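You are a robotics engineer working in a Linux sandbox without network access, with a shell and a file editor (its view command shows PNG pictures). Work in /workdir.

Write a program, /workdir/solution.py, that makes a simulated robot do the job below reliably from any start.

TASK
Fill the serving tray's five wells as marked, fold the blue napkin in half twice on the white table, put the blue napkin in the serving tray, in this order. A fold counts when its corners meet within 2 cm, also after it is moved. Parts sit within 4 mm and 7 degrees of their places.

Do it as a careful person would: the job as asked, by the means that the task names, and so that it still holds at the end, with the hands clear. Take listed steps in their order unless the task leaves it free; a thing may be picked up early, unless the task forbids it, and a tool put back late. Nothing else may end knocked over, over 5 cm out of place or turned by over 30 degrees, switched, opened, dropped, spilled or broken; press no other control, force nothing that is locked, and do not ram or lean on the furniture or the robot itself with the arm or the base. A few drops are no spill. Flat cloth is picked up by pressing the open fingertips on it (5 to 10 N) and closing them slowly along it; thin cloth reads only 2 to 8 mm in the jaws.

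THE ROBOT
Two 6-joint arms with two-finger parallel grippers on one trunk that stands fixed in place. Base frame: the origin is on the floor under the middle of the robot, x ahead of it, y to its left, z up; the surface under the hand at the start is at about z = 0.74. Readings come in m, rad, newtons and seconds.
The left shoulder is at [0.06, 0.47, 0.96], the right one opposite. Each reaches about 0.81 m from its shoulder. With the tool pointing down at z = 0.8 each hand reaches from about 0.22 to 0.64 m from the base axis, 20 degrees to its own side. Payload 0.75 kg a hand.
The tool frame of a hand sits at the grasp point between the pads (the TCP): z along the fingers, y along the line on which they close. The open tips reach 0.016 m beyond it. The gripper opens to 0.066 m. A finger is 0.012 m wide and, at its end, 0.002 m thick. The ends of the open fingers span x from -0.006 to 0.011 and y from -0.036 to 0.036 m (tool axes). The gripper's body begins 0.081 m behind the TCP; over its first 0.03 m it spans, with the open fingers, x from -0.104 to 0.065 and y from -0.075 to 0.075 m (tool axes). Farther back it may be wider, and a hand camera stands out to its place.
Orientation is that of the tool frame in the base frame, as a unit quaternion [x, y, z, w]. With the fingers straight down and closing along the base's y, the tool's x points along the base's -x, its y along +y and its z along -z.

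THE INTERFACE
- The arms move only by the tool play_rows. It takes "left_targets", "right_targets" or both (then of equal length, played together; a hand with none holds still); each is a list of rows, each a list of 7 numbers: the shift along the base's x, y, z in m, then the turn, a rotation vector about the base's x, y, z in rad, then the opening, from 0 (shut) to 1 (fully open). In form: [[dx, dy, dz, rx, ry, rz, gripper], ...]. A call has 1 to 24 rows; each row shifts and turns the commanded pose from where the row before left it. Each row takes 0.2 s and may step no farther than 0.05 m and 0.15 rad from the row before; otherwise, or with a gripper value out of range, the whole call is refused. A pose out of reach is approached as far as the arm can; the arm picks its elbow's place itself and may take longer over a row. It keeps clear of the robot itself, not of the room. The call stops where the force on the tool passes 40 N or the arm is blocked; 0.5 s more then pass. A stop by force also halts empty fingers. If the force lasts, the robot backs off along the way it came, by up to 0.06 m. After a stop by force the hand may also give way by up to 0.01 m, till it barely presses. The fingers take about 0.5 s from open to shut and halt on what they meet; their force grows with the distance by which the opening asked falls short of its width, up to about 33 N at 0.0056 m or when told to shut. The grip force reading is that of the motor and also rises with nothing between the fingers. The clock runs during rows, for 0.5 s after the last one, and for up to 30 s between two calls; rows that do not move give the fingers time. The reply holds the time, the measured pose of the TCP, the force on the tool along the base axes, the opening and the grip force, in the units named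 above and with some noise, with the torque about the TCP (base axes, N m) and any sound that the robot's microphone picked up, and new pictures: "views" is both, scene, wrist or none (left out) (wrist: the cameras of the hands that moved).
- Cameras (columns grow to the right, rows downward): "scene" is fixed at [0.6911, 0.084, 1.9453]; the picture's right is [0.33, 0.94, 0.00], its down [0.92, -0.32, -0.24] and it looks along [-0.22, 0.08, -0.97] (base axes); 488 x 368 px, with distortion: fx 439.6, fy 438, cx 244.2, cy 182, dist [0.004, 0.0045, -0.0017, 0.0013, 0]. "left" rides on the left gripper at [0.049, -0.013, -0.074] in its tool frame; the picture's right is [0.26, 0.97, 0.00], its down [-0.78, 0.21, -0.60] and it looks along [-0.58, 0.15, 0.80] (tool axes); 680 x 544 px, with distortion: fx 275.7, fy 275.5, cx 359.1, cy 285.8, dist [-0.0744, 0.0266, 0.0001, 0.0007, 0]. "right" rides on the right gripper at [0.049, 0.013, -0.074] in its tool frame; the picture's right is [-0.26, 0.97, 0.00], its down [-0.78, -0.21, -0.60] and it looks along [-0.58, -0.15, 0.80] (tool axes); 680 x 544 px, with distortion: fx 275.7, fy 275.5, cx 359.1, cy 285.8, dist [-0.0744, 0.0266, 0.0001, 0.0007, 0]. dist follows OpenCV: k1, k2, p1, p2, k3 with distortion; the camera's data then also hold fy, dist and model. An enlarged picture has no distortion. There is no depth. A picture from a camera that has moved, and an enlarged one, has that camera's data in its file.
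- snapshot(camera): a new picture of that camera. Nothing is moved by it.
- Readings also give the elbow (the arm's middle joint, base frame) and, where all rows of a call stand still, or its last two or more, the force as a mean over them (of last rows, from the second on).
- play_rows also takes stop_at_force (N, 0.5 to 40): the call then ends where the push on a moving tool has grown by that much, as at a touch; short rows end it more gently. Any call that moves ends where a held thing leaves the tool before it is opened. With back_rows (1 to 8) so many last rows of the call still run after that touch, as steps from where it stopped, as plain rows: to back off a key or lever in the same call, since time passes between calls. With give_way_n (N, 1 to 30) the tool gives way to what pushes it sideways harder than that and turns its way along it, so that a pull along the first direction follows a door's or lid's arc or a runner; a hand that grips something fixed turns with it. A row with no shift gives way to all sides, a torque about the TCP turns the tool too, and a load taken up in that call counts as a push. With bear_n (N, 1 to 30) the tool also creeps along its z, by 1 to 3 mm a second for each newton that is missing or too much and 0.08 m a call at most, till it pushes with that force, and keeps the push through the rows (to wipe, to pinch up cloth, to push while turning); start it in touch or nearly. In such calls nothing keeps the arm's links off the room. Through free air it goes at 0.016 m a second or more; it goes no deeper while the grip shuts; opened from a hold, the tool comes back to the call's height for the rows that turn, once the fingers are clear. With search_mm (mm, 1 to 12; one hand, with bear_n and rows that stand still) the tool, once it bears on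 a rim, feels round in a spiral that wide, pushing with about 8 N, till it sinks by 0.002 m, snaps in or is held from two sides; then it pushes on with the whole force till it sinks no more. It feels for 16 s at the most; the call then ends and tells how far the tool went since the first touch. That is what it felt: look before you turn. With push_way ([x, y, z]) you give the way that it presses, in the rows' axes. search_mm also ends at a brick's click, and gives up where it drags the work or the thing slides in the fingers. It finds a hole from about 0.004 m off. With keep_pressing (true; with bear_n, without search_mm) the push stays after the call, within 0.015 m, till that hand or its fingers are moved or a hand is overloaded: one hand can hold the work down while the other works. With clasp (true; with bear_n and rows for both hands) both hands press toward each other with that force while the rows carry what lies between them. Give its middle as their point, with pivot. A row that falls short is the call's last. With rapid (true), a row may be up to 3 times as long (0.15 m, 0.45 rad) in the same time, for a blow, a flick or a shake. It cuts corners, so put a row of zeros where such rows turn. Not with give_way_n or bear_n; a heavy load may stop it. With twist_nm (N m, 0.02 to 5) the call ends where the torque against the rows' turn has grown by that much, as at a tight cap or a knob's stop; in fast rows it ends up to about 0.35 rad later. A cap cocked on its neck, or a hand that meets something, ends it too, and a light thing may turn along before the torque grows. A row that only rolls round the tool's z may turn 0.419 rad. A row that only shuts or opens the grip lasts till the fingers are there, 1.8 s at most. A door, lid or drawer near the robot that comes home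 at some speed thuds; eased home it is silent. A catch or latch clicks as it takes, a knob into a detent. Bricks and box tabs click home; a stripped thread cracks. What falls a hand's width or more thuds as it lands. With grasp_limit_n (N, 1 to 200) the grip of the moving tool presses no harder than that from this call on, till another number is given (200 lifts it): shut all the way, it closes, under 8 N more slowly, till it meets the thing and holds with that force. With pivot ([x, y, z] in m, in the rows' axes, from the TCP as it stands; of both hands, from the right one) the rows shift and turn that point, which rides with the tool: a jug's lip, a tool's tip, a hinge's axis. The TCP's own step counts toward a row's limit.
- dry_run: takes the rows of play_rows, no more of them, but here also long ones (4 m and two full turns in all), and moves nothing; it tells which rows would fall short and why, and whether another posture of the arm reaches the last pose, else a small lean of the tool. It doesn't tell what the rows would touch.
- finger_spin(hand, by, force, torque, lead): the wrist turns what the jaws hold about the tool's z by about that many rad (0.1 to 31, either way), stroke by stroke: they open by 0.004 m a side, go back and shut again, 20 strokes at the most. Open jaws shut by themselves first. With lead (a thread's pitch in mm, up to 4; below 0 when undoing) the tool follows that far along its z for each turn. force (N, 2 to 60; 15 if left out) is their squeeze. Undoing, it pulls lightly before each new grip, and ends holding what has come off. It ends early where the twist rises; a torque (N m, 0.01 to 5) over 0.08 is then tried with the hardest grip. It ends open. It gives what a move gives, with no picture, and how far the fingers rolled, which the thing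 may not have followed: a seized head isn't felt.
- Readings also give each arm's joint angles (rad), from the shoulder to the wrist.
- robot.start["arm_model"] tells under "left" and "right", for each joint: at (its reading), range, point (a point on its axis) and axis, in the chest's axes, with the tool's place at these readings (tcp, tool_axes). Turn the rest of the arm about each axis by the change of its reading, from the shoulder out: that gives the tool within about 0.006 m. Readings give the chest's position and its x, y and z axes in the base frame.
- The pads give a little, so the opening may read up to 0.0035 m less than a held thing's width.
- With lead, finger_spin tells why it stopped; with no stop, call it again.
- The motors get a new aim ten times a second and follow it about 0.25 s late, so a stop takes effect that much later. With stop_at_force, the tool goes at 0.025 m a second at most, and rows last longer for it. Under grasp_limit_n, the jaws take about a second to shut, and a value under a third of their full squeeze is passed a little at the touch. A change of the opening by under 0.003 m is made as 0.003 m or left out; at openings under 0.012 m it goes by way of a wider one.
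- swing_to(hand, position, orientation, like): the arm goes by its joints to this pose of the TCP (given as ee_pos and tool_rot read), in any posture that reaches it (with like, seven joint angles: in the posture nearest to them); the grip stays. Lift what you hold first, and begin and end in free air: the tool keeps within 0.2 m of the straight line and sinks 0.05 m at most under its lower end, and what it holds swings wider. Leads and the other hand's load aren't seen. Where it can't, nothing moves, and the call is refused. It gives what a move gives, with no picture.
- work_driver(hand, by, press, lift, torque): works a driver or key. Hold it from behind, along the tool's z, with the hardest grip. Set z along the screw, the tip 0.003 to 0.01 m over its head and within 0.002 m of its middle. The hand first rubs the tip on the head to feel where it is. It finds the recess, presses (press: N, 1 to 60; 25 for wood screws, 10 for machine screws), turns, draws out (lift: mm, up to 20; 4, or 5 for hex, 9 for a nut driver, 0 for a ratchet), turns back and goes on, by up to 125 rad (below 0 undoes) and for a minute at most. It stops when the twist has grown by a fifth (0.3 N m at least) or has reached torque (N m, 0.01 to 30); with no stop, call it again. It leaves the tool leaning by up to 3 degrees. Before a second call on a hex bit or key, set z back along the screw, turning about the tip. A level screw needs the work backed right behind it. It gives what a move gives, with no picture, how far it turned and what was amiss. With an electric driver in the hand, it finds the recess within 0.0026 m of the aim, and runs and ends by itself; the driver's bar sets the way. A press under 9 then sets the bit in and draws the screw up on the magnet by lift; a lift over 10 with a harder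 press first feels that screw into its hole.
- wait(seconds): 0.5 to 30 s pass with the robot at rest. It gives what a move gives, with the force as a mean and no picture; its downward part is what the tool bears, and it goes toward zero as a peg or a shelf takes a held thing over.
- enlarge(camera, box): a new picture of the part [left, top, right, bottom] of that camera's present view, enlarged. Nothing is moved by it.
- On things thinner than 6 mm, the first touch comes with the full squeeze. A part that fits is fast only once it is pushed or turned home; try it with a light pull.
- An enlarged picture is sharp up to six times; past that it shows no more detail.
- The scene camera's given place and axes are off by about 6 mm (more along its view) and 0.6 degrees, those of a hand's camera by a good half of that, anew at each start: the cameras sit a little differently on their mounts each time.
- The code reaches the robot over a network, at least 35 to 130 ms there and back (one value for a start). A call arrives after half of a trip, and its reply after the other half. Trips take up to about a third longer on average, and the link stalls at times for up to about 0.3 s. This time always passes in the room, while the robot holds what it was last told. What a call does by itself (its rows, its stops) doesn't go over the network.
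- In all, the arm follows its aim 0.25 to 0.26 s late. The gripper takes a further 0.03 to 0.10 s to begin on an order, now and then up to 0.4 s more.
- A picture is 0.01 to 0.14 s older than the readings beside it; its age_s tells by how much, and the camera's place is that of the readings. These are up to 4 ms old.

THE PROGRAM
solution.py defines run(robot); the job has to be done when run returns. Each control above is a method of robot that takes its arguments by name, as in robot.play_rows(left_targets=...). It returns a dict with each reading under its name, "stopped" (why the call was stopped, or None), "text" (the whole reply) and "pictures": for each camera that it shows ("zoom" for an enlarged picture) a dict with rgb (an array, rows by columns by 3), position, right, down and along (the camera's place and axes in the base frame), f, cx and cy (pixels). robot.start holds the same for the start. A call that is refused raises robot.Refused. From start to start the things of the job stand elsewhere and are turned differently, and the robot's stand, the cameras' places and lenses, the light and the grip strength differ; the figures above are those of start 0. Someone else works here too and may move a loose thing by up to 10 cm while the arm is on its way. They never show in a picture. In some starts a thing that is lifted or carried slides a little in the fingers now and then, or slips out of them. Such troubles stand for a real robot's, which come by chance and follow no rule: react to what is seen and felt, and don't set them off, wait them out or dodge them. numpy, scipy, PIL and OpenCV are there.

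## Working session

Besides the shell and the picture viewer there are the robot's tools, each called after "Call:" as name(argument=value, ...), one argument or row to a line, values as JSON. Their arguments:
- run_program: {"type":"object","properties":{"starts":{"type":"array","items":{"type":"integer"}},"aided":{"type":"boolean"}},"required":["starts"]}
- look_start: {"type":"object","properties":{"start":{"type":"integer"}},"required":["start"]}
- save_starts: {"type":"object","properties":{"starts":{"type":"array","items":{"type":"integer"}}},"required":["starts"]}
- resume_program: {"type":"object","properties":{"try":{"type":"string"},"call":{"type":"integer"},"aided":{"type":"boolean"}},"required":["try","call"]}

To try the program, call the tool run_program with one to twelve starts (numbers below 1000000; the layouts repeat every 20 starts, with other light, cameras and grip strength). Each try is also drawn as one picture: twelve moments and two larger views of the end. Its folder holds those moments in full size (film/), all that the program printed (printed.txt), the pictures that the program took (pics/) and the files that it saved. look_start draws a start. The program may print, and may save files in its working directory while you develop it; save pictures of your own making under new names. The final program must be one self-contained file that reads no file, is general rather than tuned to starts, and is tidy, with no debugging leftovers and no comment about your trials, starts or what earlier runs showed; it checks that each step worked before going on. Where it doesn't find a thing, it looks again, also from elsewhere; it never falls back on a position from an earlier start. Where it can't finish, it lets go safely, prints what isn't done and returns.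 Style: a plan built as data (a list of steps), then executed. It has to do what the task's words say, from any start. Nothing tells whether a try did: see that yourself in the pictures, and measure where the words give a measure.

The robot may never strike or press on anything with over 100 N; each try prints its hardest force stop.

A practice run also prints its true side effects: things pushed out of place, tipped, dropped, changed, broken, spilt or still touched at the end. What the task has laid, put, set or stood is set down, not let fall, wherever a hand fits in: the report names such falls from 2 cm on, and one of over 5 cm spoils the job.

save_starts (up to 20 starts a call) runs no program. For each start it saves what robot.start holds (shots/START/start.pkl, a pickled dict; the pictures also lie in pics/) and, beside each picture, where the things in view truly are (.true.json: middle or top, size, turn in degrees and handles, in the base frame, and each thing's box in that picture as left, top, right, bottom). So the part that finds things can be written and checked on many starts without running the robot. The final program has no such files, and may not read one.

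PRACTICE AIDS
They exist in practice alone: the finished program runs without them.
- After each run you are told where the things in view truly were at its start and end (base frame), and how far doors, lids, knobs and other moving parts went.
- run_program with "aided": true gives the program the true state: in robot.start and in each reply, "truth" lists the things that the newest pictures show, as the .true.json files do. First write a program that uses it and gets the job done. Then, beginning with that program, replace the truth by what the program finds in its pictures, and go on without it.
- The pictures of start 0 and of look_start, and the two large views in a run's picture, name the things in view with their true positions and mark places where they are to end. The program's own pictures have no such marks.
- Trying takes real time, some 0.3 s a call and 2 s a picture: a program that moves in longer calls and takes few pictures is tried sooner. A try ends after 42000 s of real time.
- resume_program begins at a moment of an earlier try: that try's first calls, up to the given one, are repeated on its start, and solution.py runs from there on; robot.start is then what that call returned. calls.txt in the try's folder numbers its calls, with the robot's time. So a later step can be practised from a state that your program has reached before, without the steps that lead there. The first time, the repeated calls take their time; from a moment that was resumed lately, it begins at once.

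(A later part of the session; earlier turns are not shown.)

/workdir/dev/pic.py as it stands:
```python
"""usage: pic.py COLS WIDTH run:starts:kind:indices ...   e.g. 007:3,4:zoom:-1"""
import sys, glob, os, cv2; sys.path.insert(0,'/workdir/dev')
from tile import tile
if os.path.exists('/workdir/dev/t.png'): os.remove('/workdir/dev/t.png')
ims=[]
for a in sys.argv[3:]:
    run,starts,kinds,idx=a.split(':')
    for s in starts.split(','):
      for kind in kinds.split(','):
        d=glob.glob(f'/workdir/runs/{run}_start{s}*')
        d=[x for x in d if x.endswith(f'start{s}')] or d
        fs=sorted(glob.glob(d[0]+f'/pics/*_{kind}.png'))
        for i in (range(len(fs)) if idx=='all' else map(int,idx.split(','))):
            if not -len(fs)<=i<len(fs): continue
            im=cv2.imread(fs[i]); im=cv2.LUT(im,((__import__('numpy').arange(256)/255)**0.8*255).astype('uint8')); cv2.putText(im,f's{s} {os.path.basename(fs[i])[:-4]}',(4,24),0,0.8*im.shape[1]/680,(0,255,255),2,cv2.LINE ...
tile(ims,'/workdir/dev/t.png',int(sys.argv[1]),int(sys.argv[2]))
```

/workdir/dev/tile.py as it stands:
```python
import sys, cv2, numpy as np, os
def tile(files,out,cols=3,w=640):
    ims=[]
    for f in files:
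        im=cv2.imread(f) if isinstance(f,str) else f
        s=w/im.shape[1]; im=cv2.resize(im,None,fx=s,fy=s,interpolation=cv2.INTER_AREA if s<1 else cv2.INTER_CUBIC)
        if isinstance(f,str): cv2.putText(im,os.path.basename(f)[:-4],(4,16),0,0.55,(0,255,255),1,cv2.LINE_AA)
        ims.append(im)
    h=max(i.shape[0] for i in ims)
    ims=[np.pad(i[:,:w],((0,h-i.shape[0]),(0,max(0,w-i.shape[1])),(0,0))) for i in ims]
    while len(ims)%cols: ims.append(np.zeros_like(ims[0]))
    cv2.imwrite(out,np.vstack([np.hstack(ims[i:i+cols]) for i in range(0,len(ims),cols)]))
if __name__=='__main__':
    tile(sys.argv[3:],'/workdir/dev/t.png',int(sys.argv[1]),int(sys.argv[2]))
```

View /workdir/dev/t.png

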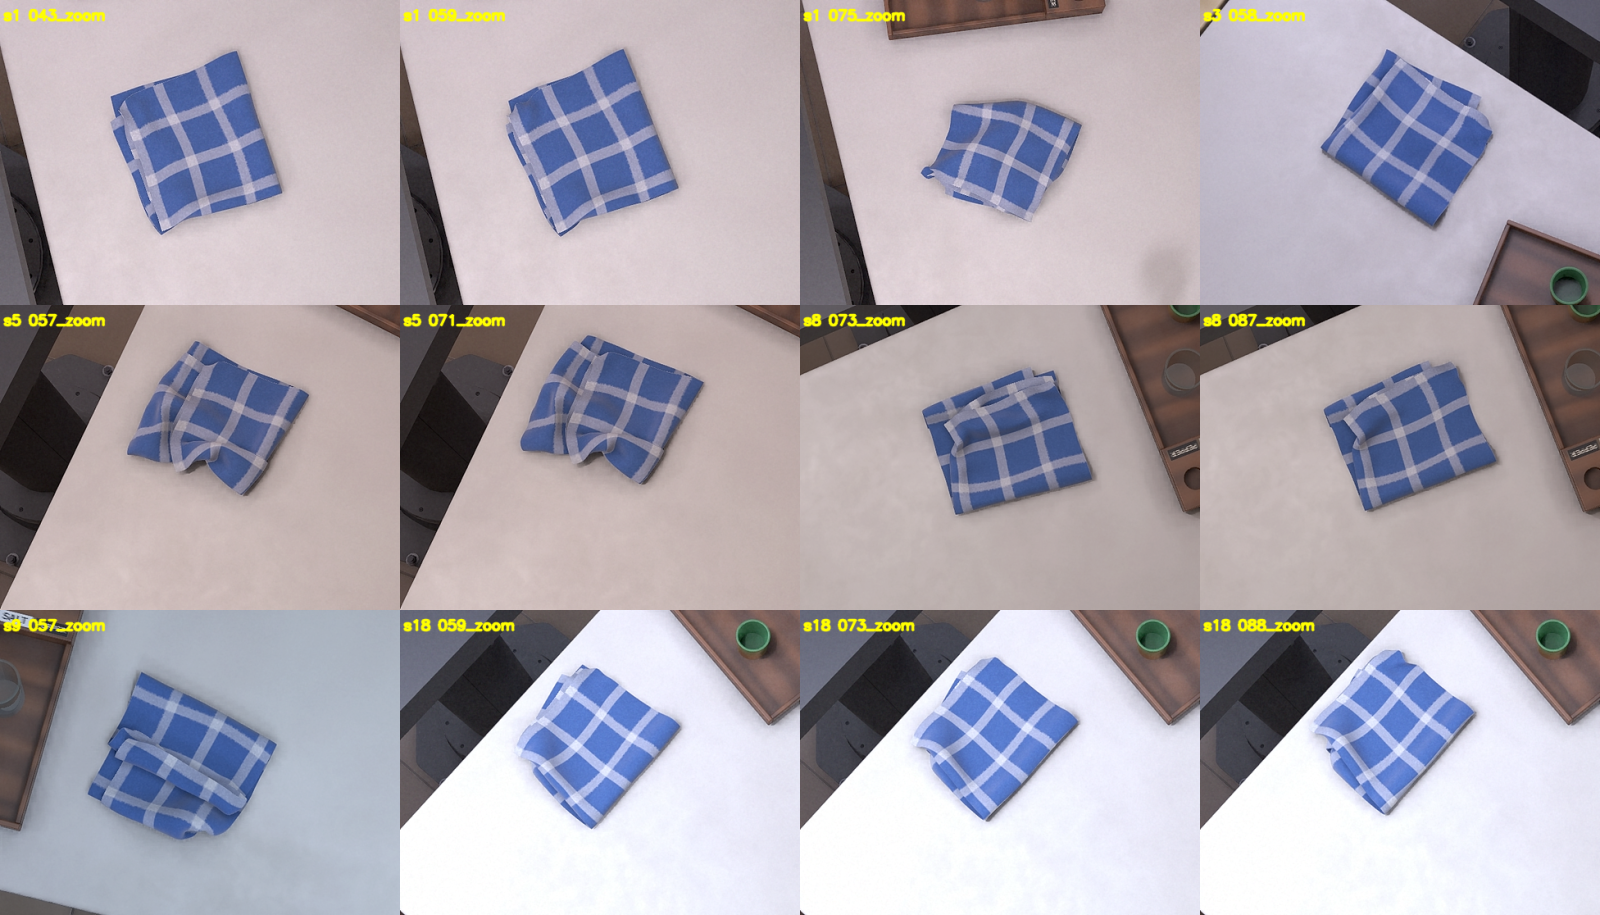

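```bash
cd /workdir && ls -la dev/e*.py; for r in 005 007 008 010 011 012 013; do d=$(ls -d runs/${r}_* | head -1); echo "=== $d"; ls $d | tr '\n' ' '; echo; sed -n '/^def trial/,$p;/^def run/,$p' $d/solution.py | awk '!s[$0]++' | cut -c1-200 | head -42; done 2>/dev/null | head -230
```

```text
-rw-r--r-- 1 agent agent 1364 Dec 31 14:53 dev/e.py
-rw-r--r-- 1 agent agent 3494 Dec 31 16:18 dev/e1.py
-rw-r--r-- 1 agent agent 7240 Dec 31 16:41 dev/e2.py
-rw-r--r-- 1 agent agent 8591 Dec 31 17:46 dev/e3.py
-rw-r--r-- 1 agent agent 1635 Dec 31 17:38 dev/e3a.py
-rw-r--r-- 1 agent agent 1606 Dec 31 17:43 dev/e3b.py
-rw-r--r-- 1 agent agent 3114 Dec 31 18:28 dev/e4.py
-rw-r--r-- 1 agent agent 1738 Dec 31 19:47 dev/e5.py
-rw-r--r-- 1 agent agent 8326 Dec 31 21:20 dev/e6.py
-rw-r--r-- 1 agent agent 1531 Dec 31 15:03 dev/errm.py
=== runs/005_start0
calls.txt film film.png pics printed.txt solution.py 
def run(robot):
    b=Bot(robot); c=b.nap(); tr=np.array(b.thing('serving tray')['centre'])
    log=[]
    def rec(r,tag):
        log.append(dict(tag=tag,cmd=dict(b.cmd),**{k:v for k,v in r.items() if k!='truth'}))
        print(tag,round(time.time()-T0),r['t'],[l for l in r['text'].split('\n') if not l.startswith(('left_','right_','chest','t:')) and 'joints allow' not in l])
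    rng=np.random.default_rng(1)
    rec(b.go(left=([0.25,0.6,1.0],None,1),right=([0.25,-0.5,1.0],None,1),views='both'),'park')
    rec(b.take(robot.snapshot(camera='scene')),'scene')
    for cc,half in ((tr,0.24),(c.mean(0),0.22)):
        b.zoom(cc,half)
    for i in range(14):
        T={}
        for h,mid in (('left',tr),('right',c.mean(0))):
            while True:
                yaw=rng.uniform(-70,70)+(-15 if h=='left' else 25); R=tool(yaw,rng.uniform(-12,25),rng.uniform(-10,10))
                p=np.array([rng.uniform(0.25,0.66),rng.uniform(0.25,0.5) if h=='left' else rng.uniform(-0.28,0.0),rng.uniform(0.88,0.96) if h=='left' else rng.uniform(0.82,0.93)])
                cam=p+R@[0.049,0,-0.074]; d=R@[-0.2,0,1]; hit=cam+d*(0.75-cam[2])/d[2]
                if span(h,p,R)<0.585 and np.linalg.norm((hit-mid)[:2])<0.13: break
            T[h]=(p,R,1)
        rec(b.go(**T,hold=2,views='wrist'),f'pose{i}')
    pickle.dump((robot.start,log),open('log.pkl','wb'))
=== runs/007_start0
calls.txt film film.png pics printed.txt solution.py 
def run(robot):
    s = start_number(); body = Body(Spy(robot)); L, R = body.left, body.right
    opening, force, steps, inset = [(0.04, 6, 4, 0.018), (0.025, 6, 2, 0.018), (0.055, 6, 6, 0.018), (0.04, 3, 4, 0.018), (0.04, 9, 4, 0.018), (0.04, 6, 1, 0.018),
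                                    (0.04, 6, 4, 0.010), (0.04, 6, 4, 0.035), (0.03, 4, 1, 0.018), (0.03, 8, 3, 0.025), (0.018, 6, 1, 0.018), (0.064, 6, 4, 0.018)][s % 20]
    print("VARIANT", opening, force, steps, inset)
    park(body); n = look(body, "start")
    pts = {L: n.inside_of(n.side_toward(level(np.pi / 2)), inset), R: n.inside_of(n.side_toward(level(-np.pi / 2)), inset)}
    across = heading(pts[R] - pts[L]); half = np.linalg.norm(pts[R] - pts[L]) / 2
    spots = {}
    for a, yaw in ((L, across), (R, across + np.pi)):
        t = tip_at(pts[a], pointing_down(yaw)); spots[a] = a.leaning(t, t[:3, 1], 0.008)
    pinch(body, n, spots, opening, force, steps)
    def hold(x, y, h, yaw=0.0):
        out = {}
        for a, sg in ((L, 1), (R, -1)):
            out[a] = a.leaning(tip_at(np.array([x, y, TABLE_Z + h]) + sg * half * level(yaw + np.pi / 2), pointing_down(yaw - sg * np.pi / 2)))
        return out
    mid = (pts[L] + pts[R]) / 2; yaw0 = wrap(across + np.pi / 2)
    body.move(hold(mid[0], mid[1], 0.06, yaw0), step=0.02, rest=1, views="wrist")
    for a in (L, R): a.aim = a.reading
    def along(keys, step, **k):
        poses = [hold(*key) for key in keys]
        body.move({a: [p[a] for p in poses] for a in (L, R)}, step=step, **k)
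    along([(mid[0], mid[1], 0.2, yaw0), (0.54, -0.05, 0.2)], 0.025, rest=2, views="both"); nap("hanging")
    along([(0.53, -0.05, 0.175), (0.42, -0.05, 0.09), (0.32, -0.05, 0.02), (0.30, -0.05, 0.012)], 0.02, rest=1, views="both"); nap("laid")
    body.grip({L: 0.014, R: 0.014})
    along([(0.27, -0.05, 0.012), (0.26, -0.05, 0.06)], 0.015, views="wrist")
    park(body); look(body, "end")
=== runs/008_start0
calls.txt film film.png log.txt pics printed.txt solution.py 
def run(robot):
    s = start_number(); body = Body(Spy(robot)); L, R = body.left, body.right
    opening, force, tilt, mode2, mode3 = [(0.045, 5, 0.9, "one64", "fold-across"), (0.045, 5, 1.3, "two", "fold-across"), (0.05, 4, 0.9, "one45", "open-along"), (0.045, 7, 1.3, "two", "open-along"),
        (0.035, 5, 1.0, "one64", "corner"), (0.05, 5, 1.0, "two", "corner"), (0.045, 5, 1.0, "one45", "fold-along"), (0.045, 5, 1.7, "two", "fold-along"),
        (0.045, 3, 0.8, "one64", "open-across"), (0.045, 5, 1.1, "two", "open-across"), (0.045, 5, 1.1, "two", "corner-across"), (0.04, 5, 1.0, "one64", "corner-across")][s % 20]
    say("VARIANT", opening, force, tilt, mode2, mode3)
    park(body, (L, R)); n = look(body, "start")
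    pts = {L: n.inside_of(n.side_toward(level(np.pi / 2)), 0.018), R: n.inside_of(n.side_toward(level(-np.pi / 2)), 0.018)}
    across = heading(pts[R] - pts[L]); spots = {}
    for a, yaw in ((L, across), (R, across + np.pi)):
        t = tip_at(pts[a], pointing_down(yaw)); spots[a] = a.leaning(t, t[:3, 1], 0.008)
    if not pinch(body, n, spots, opening, force, tilt): return say("FAILED pinch 1")
    carry(body, spots, flat((pts[L] + pts[R]) / 2, across - np.pi / 2), flat((0.335, -0.075), np.pi), 0.181 - opening / 2, np.radians(15))
    park(body, (L, R)); n = look(body, "fold1", TABLE_Z + 0.0025)
    near, far = n.inside_of(n.side_toward(level(np.pi)), 0.014), n.inside_of(n.side_toward(level(0)), 0.014)
    yaw = heading(far - near); mid = (near + far) / 2
    if mode2 == "two":
        o2 = 0.05
        spots = {L: tip_at(near, pointing_down(yaw + np.pi, -np.radians(15))), R: tip_at(far, pointing_down(yaw, -np.radians(4)))}
        via = {L: [pose([0.30, 0.2, 0.98], pointing_down(-1.8))]}
        note("spans", L.span(spots[L]), R.span(spots[R]))
        if not pinch(body, n, spots, o2, force, tilt, via=via): return say("FAILED pinch 2")
        carry(body, spots, flat(mid, yaw - np.pi / 2), flat((0.335, 0.0), np.pi), 0.181 - o2 / 2, np.radians(15)); lead = np.pi
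        body.move({L: pose([0.30, 0.2, 0.98], pointing_down(0.6)), R: pose([0.30, -0.25, 0.98], pointing_down(-0.6))})
        park(body, (L, R))
    else:
        o2 = 0.064 if mode2 == "one64" else 0.045
        spots = {R: tip_at(mid, pointing_down(yaw))}
        if not pinch(body, n, spots, o2, force, tilt): return say("FAILED pinch 2")
        carry(body, spots, flat(mid, yaw + np.pi / 2), flat((0.39, 0.07), np.pi / 2), 0.181 - o2 / 2, np.radians(25)); lead = np.pi / 2
        park(body, (R,))
    n = look(body, "fold2", TABLE_Z + 0.0045)
    fold_side, open_side = n.side_toward(level(lead)), n.side_toward(level(lead + np.pi))
    o3 = 0.05; length = 0.165
    if mode3.startswith("corner"):
        c = np.array(TRUTH["blue napkin"]["own_corners"]).mean(0); corner = n.corners[np.linalg.norm(n.corners - c, axis=1).argmin()]
        out = heading(corner - n.middle); point = corner - level(out) * (0.04 if mode3 == "corner" else 0.022); length = 0.22
        yaw = out if mode3 == "corner" else out + np.pi / 2
        side = fold_side if mode3.startswith("fold") else open_side
        out = heading(side[1] - side[0]) - np.pi / 2; point = n.inside_of(side, 0.018)
        yaw = out if mode3.endswith("along") else out + np.pi / 2
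    b = L.bearing(point); yaw = yaw if abs(wrap(yaw - b)) < np.pi / 2 else yaw + np.pi
=== runs/010_start19
calls.txt film film.png log.txt pics printed.txt solution.py 
def run(robot):
    body = Body(Spy(robot)); L, R = body.left, body.right
    cam = body.overview.camera[:3, 3]
    body.move({R: pose([0.24, -0.5, 1.0], pointing_down(0))})
    for k, (roll, opening) in enumerate(((0, 0.066), (np.pi / 2, 0.066), (np.pi, 0.0), (0, 0.0))):
        axes = pointing_down(-0.6, np.pi / 2) @ turn([0, 0, roll])
        t = pose([0.58, 0.10, 1.0], axes)
        body.move({L: t}, {L: opening}); body.settle({L: t}, tries=1)
        v = body.scene_view(apply(L.tool, grid([-0.13, 0.13], [-0.13, 0.13], [-0.26, 0.04])))
        a, b = np.arange(-0.13, 0.13, 0.0004), np.arange(-0.26, 0.04, 0.0004)
        pts = grid(b, a)
        loc = np.c_[0 * pts[:, 0], pts[:, 1], pts[:, 0]] if k != 1 else np.c_[pts[:, 1], 0 * pts[:, 0], pts[:, 0]]
        im = v.colour(v.project(apply(L.tool, loc)), 0.3).reshape(len(b), len(a), 3)
        im = np.ascontiguousarray((255 * (im / 255) ** 0.55).astype(np.uint8)[..., ::-1])
        for x in np.arange(-0.12, 0.121, 0.02):
            c = int((x + 0.13) / 0.0004); cv2.line(im, (c, 0), (c, 750), (0, 200, 255) if abs(x) > 1e-6 else (0, 0, 255), 1); cv2.putText(im, f"{x*1e3:.0f}", (c - 14, 14), 0, 0.45, (0, 0, 255))
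        for z in np.arange(-0.24, 0.03, 0.02):
            c = int((z + 0.26) / 0.0004); cv2.line(im, (0, c), (650, c), (0, 200, 255), 1); cv2.putText(im, f"{z*1e3:.0f}", (0, c), 0, 0.45, (0, 0, 255))
        cv2.imwrite(f"shape{k}.png", im)
=== runs/011_start19
calls.txt film film.png log.txt pics printed.txt shape0.png shape1.png shape2.png solution.py 
def run(robot):
    body = Body(Spy(robot)); L, R = body.left, body.right
    cam = body.overview.camera[:3, 3]
    body.move({R: pose([0.24, -0.5, 1.0], pointing_down(0))})
    robot.swing_to(hand='left', position=[0.58, 0.10, 1.0], orientation=Rotation.from_matrix(pointing_down(-0.62, np.pi / 2)).as_quat().tolist(), like=[0.62, 0.2, 0, 1.9, 0, -0.6, 0]); body.grip({L: 0
    for k, (roll, opening) in enumerate(((0, 0.066), (np.pi / 2, 0.066), (0, 0.0))):
        axes = pointing_down(-0.62, np.pi / 2) @ turn([0, 0, roll])
        t = pose([0.58, 0.10, 1.0], axes)
        body.move({L: t}, {L: opening})
        v = body.scene_view(apply(L.tool, grid([-0.13, 0.13], [-0.13, 0.13], [-0.26, 0.04])))
        a, b = np.arange(-0.13, 0.13, 0.0004), np.arange(-0.26, 0.04, 0.0004)
        pts = grid(b, a)
        loc = np.c_[0 * pts[:, 0], pts[:, 1], pts[:, 0]] if k != 1 else np.c_[pts[:, 1], 0 * pts[:, 0], pts[:, 0]]
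        im = v.colour(v.project(apply(L.tool, loc)), 0.3).reshape(len(b), len(a), 3)
        im = np.ascontiguousarray((255 * (im / 255) ** 0.55).astype(np.uint8)[..., ::-1])
        for x in np.arange(-0.12, 0.121, 0.02):
            c = int((x + 0.13) / 0.0004); cv2.line(im, (c, 0), (c, 750), (0, 200, 255) if abs(x) > 1e-6 else (0, 0, 255), 1); cv2.putText(im, f"{x*1e3:.0f}", (c - 14, 14), 0, 0.45, (0, 0, 255))
        for z in np.arange(-0.24, 0.03, 0.02):
            c = int((z + 0.26) / 0.0004); cv2.line(im, (0, c), (650, c), (0, 200, 255), 1); cv2.putText(im, f"{z*1e3:.0f}", (0, c), 0, 0.45, (0, 0, 255))
        cv2.imwrite(f"shape{k}.png", im)
=== runs/012_start0
calls.txt film film.png log.txt pics printed.txt solution.py 
def run(robot):
    try: trial(robot)
    except Trouble as t: say("TROUBLE", t)
def trial(robot):
    s = start_number(); body = Body(Spy(robot)); L, R = body.left, body.right
    far_v, near_v, force2, mode3 = [
        ((0.05, 1, (4, 8)), (0.045, 0.5, (4, 6)), 5, (0.05, 1, (5, 9))),
        ((0.05, 0, (4, 4)), (0.045, 0, (4, 4)), 5, (0.05, 0, (5, 5))),
        ((0.064, 1, (3, 8)), (0.05, 1, (4, 6)), 5, (0.064, 1, (4, 8))),
        ((0.04, 1, (5, 10)), (0.04, 1, (5, 8)), 5, (0.045, 1, (6, 9))),
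        ((0.05, 0.5, (6, 6)), (0.045, 0.5, (6, 6)), 5, (0.05, 0.5, (8, 8))),
        ("along", (0.045, 0.5, (4, 6)), 5, (0.064, 0.5, (5, 5))),
        ((0.05, 1, (2, 2)), (0.045, 1, (2, 2)), 5, (0.05, 1, (3, 3))),
        ((0.064, 0.5, (4, 4)), (0.05, 0.5, (4, 4)), 5, (0.064, 0, (5, 5))),
        ((0.05, 1, (8, 12)), (0.045, 1, (8, 10)), 5, (0.05, 1, (10, 12))),
        ("along", (0.045, 0, (4, 4)), 9, (0.05, 0.5, (5, 5))),
        ((0.05, 0.5, (3, 8)), (0.045, 0.5, (4, 6)), 3, (0.05, 0.5, (5, 9))),
        ((0.05, 1, (4, 8)), (0.045, 0.5, (4, 6)), 10, (0.05, 1, (5, 9)))][s % 20]
    say("VARIANT", far_v, near_v, force2, mode3)
    park(body, (L, R)); n = look(body, "start"); opening = 0.047
    pts = {L: n.inside_of(n.side_toward(level(np.pi / 2)), 0.018), R: n.inside_of(n.side_toward(level(-np.pi / 2)), 0.018)}
    across = heading(pts[R] - pts[L]); spots = {}
    for a, yaw in ((L, across), (R, across + np.pi)):
        t = tip_at(pts[a], pointing_down(yaw)); spots[a] = a.leaning(t, t[:3, 1], 0.006)
    if not pinch(body, n, {a: Grip(t, opening) for a, t in spots.items()}, 4): return say("FAILED pinch 1")
    carry(body, spots, flat((pts[L] + pts[R]) / 2, across - np.pi / 2), flat((0.32, -0.05), np.pi), 0.181 - opening / 2, np.radians(15))
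    park(body, (L, R)); n = look(body, "fold1", TABLE_Z + 0.003)
    right, left = n.side_toward(level(0)); u = unit(left - right); f = np.cross(u, UP)
    right, left = outer_corner(n, right, (f, -u)), outer_corner(n, left, (f, u)); u = unit(left - right); f = np.cross(u, UP)
    centre = (left + right) / 2 - 0.09 * f; far, near = edge_along(n, centre, f), edge_along(n, centre, -f); yaw = heading(f); lean = np.radians(25)
    note("midline", 1e3 * near, 1e3 * far, np.degrees(yaw))
    o, sweep, tilt = near_v; grips = {L: Grip(tip_at(near + f * (o / 2 - 0.006), pointing_down(yaw - np.pi / 2, lean)), o, f, sweep, tilt)}
    if far_v == "along": grips[R] = Grip(tip_at(far - f * 0.02, pointing_down(yaw)), 0.064)
    else:
        o, sweep, tilt = far_v; grips[R] = Grip(tip_at(far - f * (o / 2 - 0.006), pointing_down(yaw + np.pi / 2, lean)), o, -f, sweep, tilt)
    note("spans", *[round(a.span(g.at(0)), 3) for a, g in grips.items()])
    ok = pinch(body, n, grips, force2)
    body.scene_view(table_points()); nap("pinched")
    if not ok: return say("FAILED pinch 2")
    spots = {a: pose(g.at(1)[:3, 3], g.tool) for a, g in grips.items()}
    mid = sum(apply(t, TIP) for t in spots.values()) / 2
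    carry(body, spots, flat(mid, yaw + np.pi / 2), flat((0.39, 0.045), np.pi / 2), 0.172, 0.0, extra=0.02, brush={L: level(np.pi), R: level(0)}, ratio=1.05)
=== runs/013_start0
calls.txt film film.png log.txt pics printed.txt solution.py 
def run(robot):
    try: trial(robot)
    except Trouble as t: say("TROUBLE", t)
def fold1(body, end, opening=0.047, shift=0.0):
    L, R = body.left, body.right
    park(body, (L, R), 0.8); n = look(body, "start")
    pts = {L: n.inside_of(n.side_toward(level(np.pi / 2)), 0.018) + [shift, 0, 0], R: n.inside_of(n.side_toward(level(-np.pi / 2)), 0.018) - [shift, 0, 0]}
    across = heading(pts[R] - pts[L]); spots = {}
    for a, yaw in ((L, across), (R, across + np.pi)):
        t = tip_at(pts[a], pointing_down(yaw)); spots[a] = a.leaning(t, t[:3, 1], 0.006)
    if not pinch(body, n, {a: Grip(t, opening) for a, t in spots.items()}, 4): raise Trouble("FAILED pinch 1")
    carry(body, spots, flat((pts[L] + pts[R]) / 2, across - np.pi / 2), flat(end, np.pi), 0.181 - opening / 2, np.radians(15))
def corners(): return np.array(TRUTH["blue napkin"]["own_corners"]) * 1e3
def trial(robot):
    s = start_number(); body = Body(Spy(robot)); L, R = body.left, body.right; rng = np.random.default_rng(s + 100)
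    fold1(body, (0.31, -0.035), shift=(0, 0.002, -0.002)[s % 3])
    park(body, (L, R), 1.6); n = look(body, "fold1", TABLE_Z + 0.003)
    for k, (a, y) in enumerate(((R, -0.075), (L, 0.075), (R, -0.115), (L, 0.07), (R, -0.08))):
        i = s * 5 + k
        force, opening, rows = (3, 6, 10, 16)[i % 4], (0.052, 0.058, 0.065)[i % 3], (7, 17)[(i // 12 + i // 4) % 2]
        inset, angle = rng.choice([0.010, 0.022]), rng.choice([0, 0, 0, 22]); y += rng.uniform(-0.005, 0.005)
        spot = edge_along(n, np.array([0.40, y, TABLE_Z + 0.003]), level(0)) - [inset, 0, 0]
        t = tip_at(spot, pointing_down(np.pi + np.radians(angle))); t = a.leaning(t, t[:3, 1], 0.012)
        side = 1 if a is L else -1
        via = [pose([0.42, 0.2 * side, 0.9], pointing_down(-2.4 * side))] if k < 2 else []
        body.move({a: via + [a.leaning(raised(t, 0.07))]}, {a: opening}, rest=1, views="wrist")
        if k < 2: a.take_bearings(body.hand_view(a), lambda eye: n.edges)
        out = level(a.bearing(t[:3, 3]))
        body.settle({a: nudged(t, np.r_[UP * 0.012 - 0.002 * out, np.radians(0.9) * np.cross(UP, out)], apply(t, TIP))}, within=(0.002, 0.007), tries=2)
        c0 = corners()
        body.grip({a: opening}, rows=9, bear_n=force, push_way=DOWN, views="wrist"); e = gap(t, a.tool)
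        def work(widths, turned=None, **k):
            way = [raised(a.aim if turned is None else turned[j], 1e-4 * ((j + 1) % 2)) for j in range(len(widths))]
            body.play({a: way}, {a: list(widths)}, push_way=DOWN, views="wrist", **k)
        work(list(np.linspace(opening, 0.013, rows + 1)[1:]) + [0.0] * 4, bear_n=force); c1 = corners(); w1 = a.width; w2 = None
        if w1 > 0.007:
            tip = apply(a.reading, TIP); trick = i % 2
            turned = [nudged(a.aim, np.r_[0, 0, 0, a.aim[:3, 0] * np.radians(min(j + 1, 4) * 7)] if trick else np.r_[0, 0, 0, UP * np.radians(min(j + 1, 4) * 7)], tip) for j in range(9)]
            work([0.017] * 5 + [0.0] * 4, turned, bear_n=3); w2 = (trick, round(1e3 * a.width, 1))
            low = nudged(a.tool, -gap(turned[0], turned[-1]) * 4 / 3, apply(a.tool, TIP))
        else: low = a.tool
        body.move({a: raised(low, 0.045)}, step=0.02, rest=2, views="wrist"); c2 = corners(); w3 = a.width; a.aim = a.reading
```

```bash
cd /workdir && grep -n -E "corner|pressed right|closed right|bearings right|PINCH2" runs/015_start10/log.txt | cut -c1-200 | head -30; ls runs/015_start10/pics/*right.png | xargs -n1 basename | tr '\n' ' '; python3 dev/pic.py 4 400 015:10,9,3:right:7,8,9,10
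```

```text
9:    bearings right 483 1.0 2.7 [-12.4 -19.    2.7  14.1  -8.9 -98.9]
21:    pressed right [-0.4 -1.1  2.1] [-0.2 -0.1 -0.1]
24:    closed right [0.6 0.1 2. ] [-0.2 -0.4 -0.2] WIDTH 2.0
37:    corner [490.5 125.3 740. ] truth [482.2 123.7 488.3 114.6] clear 59
40:    bearings right 212 0.89 2.3 [-7.4 -0.4  2.1 11.   6.6  0.5]
52:    pressed right [-1.  -2.6  6. ] [-0.4 -0.  -0.1]
55:    closed right [-5.5  3.   3.8] [ 0.7 -0.2  0.5] WIDTH 0.0
59:    corners from the tip [[7, 1, -4], [2, 2, 16]] width 2.4
60:PINCH2 2 5 0.0 False right 4 0.0
68:    corner [487.7 137.6 740. ] truth [477.2 136.8 487.3 129.8] clear 52
71:    bearings right 188 0.84 1.1 [-0.5  0.9  1.1  0.2  1.1 -0.6]
80:    pressed right [-0.6 -1.7  6.1] [-0.5  0.   0.2]
83:    closed right [-9.   6.8  4.2] [ 1.1 -0.1  1. ] WIDTH 0.0
87:    corners from the tip [[5, 6, 24], [6, 5, 25]] width 3.1
88:PINCH2 3 5 0.0 False right 4 0.0
96:    corner [480.8 147.6 740. ] truth [471.2 145.9 476.2 143.9] clear 50
99:    bearings right 142 0.65 0.7 [-0.4  0.4  0.2 -1.1 -0.8  0.1]
108:    pressed right [-1.1 -2.2  5.5] [-0.4  0.1 -0.1]
111:    closed right [-10.    7.1   3.7] [ 1.1 -0.6  1. ] WIDTH 0.0
115:    corners from the tip [[-9, 10, 10], [8, -3, 12]] width 2.0
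116:PINCH2 1 5 0.0 False right 4 0.0
000_right.png 004_right.png 010_right.png 011_right.png 013_right.png 014_right.png 016_right.png 018_right.png 022_right.png 027_right.png 029_right.png 030_right.png 033_right.png 038_right.png 042_right.png 044_right.png 045_right.png 048_right.png 053_right.png 057_right.png 059_right.png 060_right.png 063_right.png 
```

View /workdir/dev/t.png

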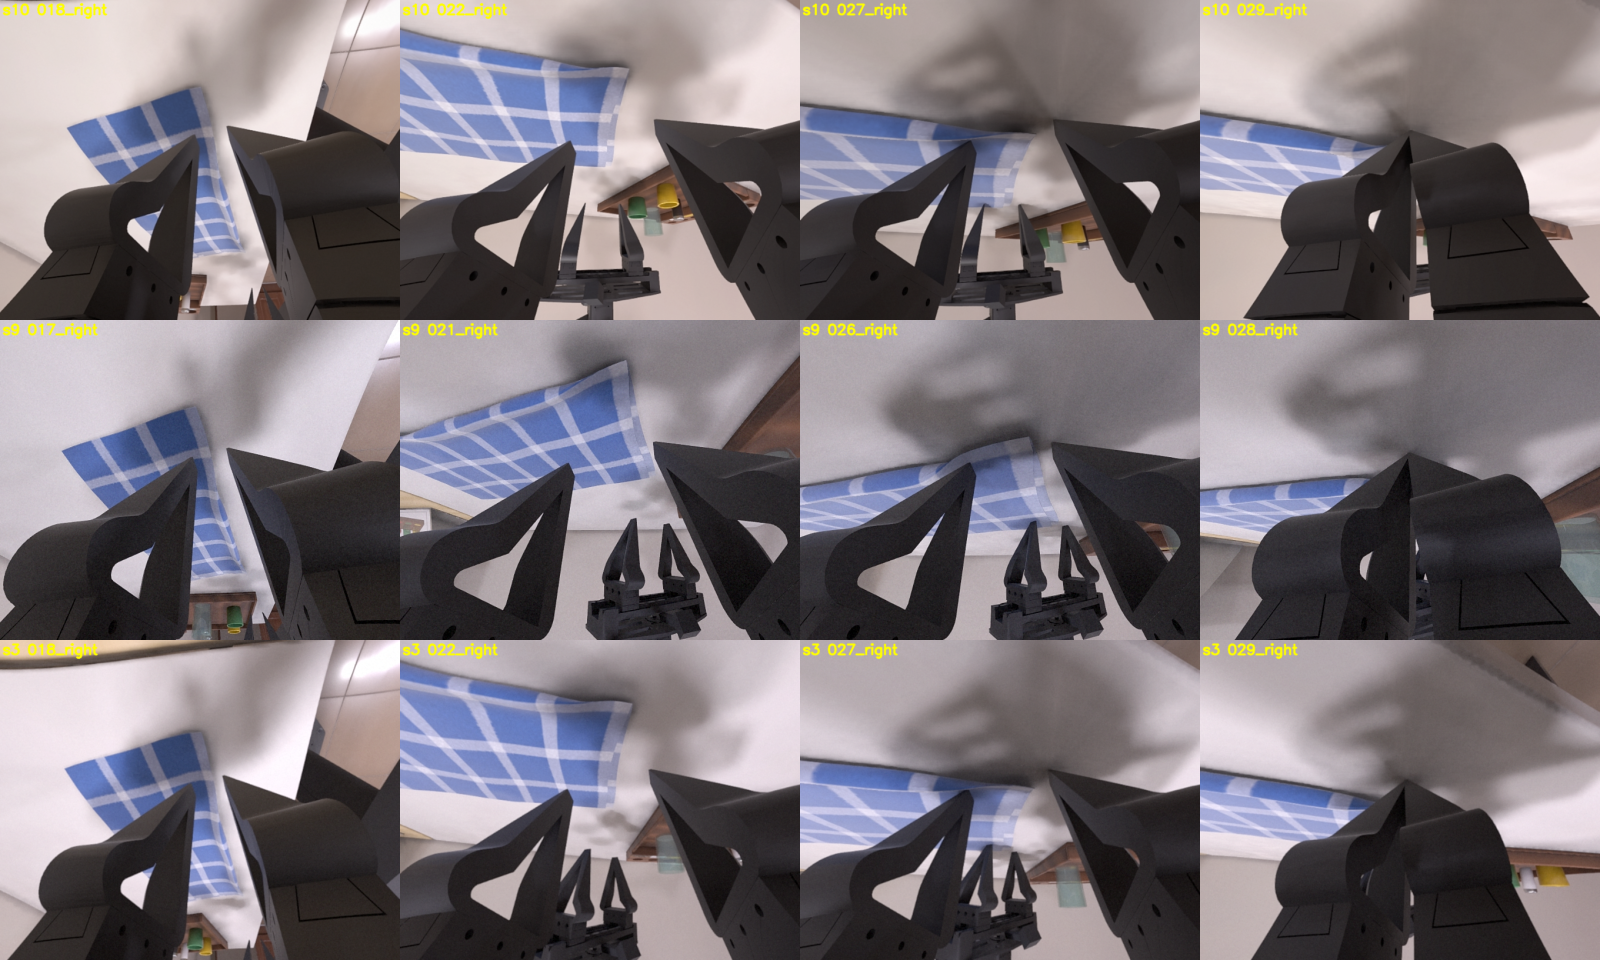

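```bash
cd /workdir && ls runs/015_start1/pics/*.png | xargs -n1 basename | tail -22 | tr '\n' ' '; ls runs/015_start8/pics/*.png | xargs -n1 basename | tail -16 | tr '\n' ' '; python3 dev/pic.py 4 400 015:1:right:-1 015:1:left:-7,-6,-5,-4,-3,-2,-1 015:8:right:-1 015:8:left:-4,-2 015:8:zoom:-1
```

```text
037_left.png 037_right.png 038_left.png 038_right.png 043_zoom.png 044_left.png 049_left.png 051_left.png 052_left.png 055_left.png 059_zoom.png 060_left.png 064_left.png 065_left.png 067_left.png 069_left.png 069_scene.png 070_right.png 071_left.png 071_scene.png 072_left.png 075_zoom.png 093_left.png 094_left.png 096_left.png 098_left.png 102_zoom.png 103_left.png 107_left.png 109_left.png 110_left.png 112_left.png 112_scene.png 113_right.png 114_left.png 114_scene.png 115_left.png 118_zoom.png 
```

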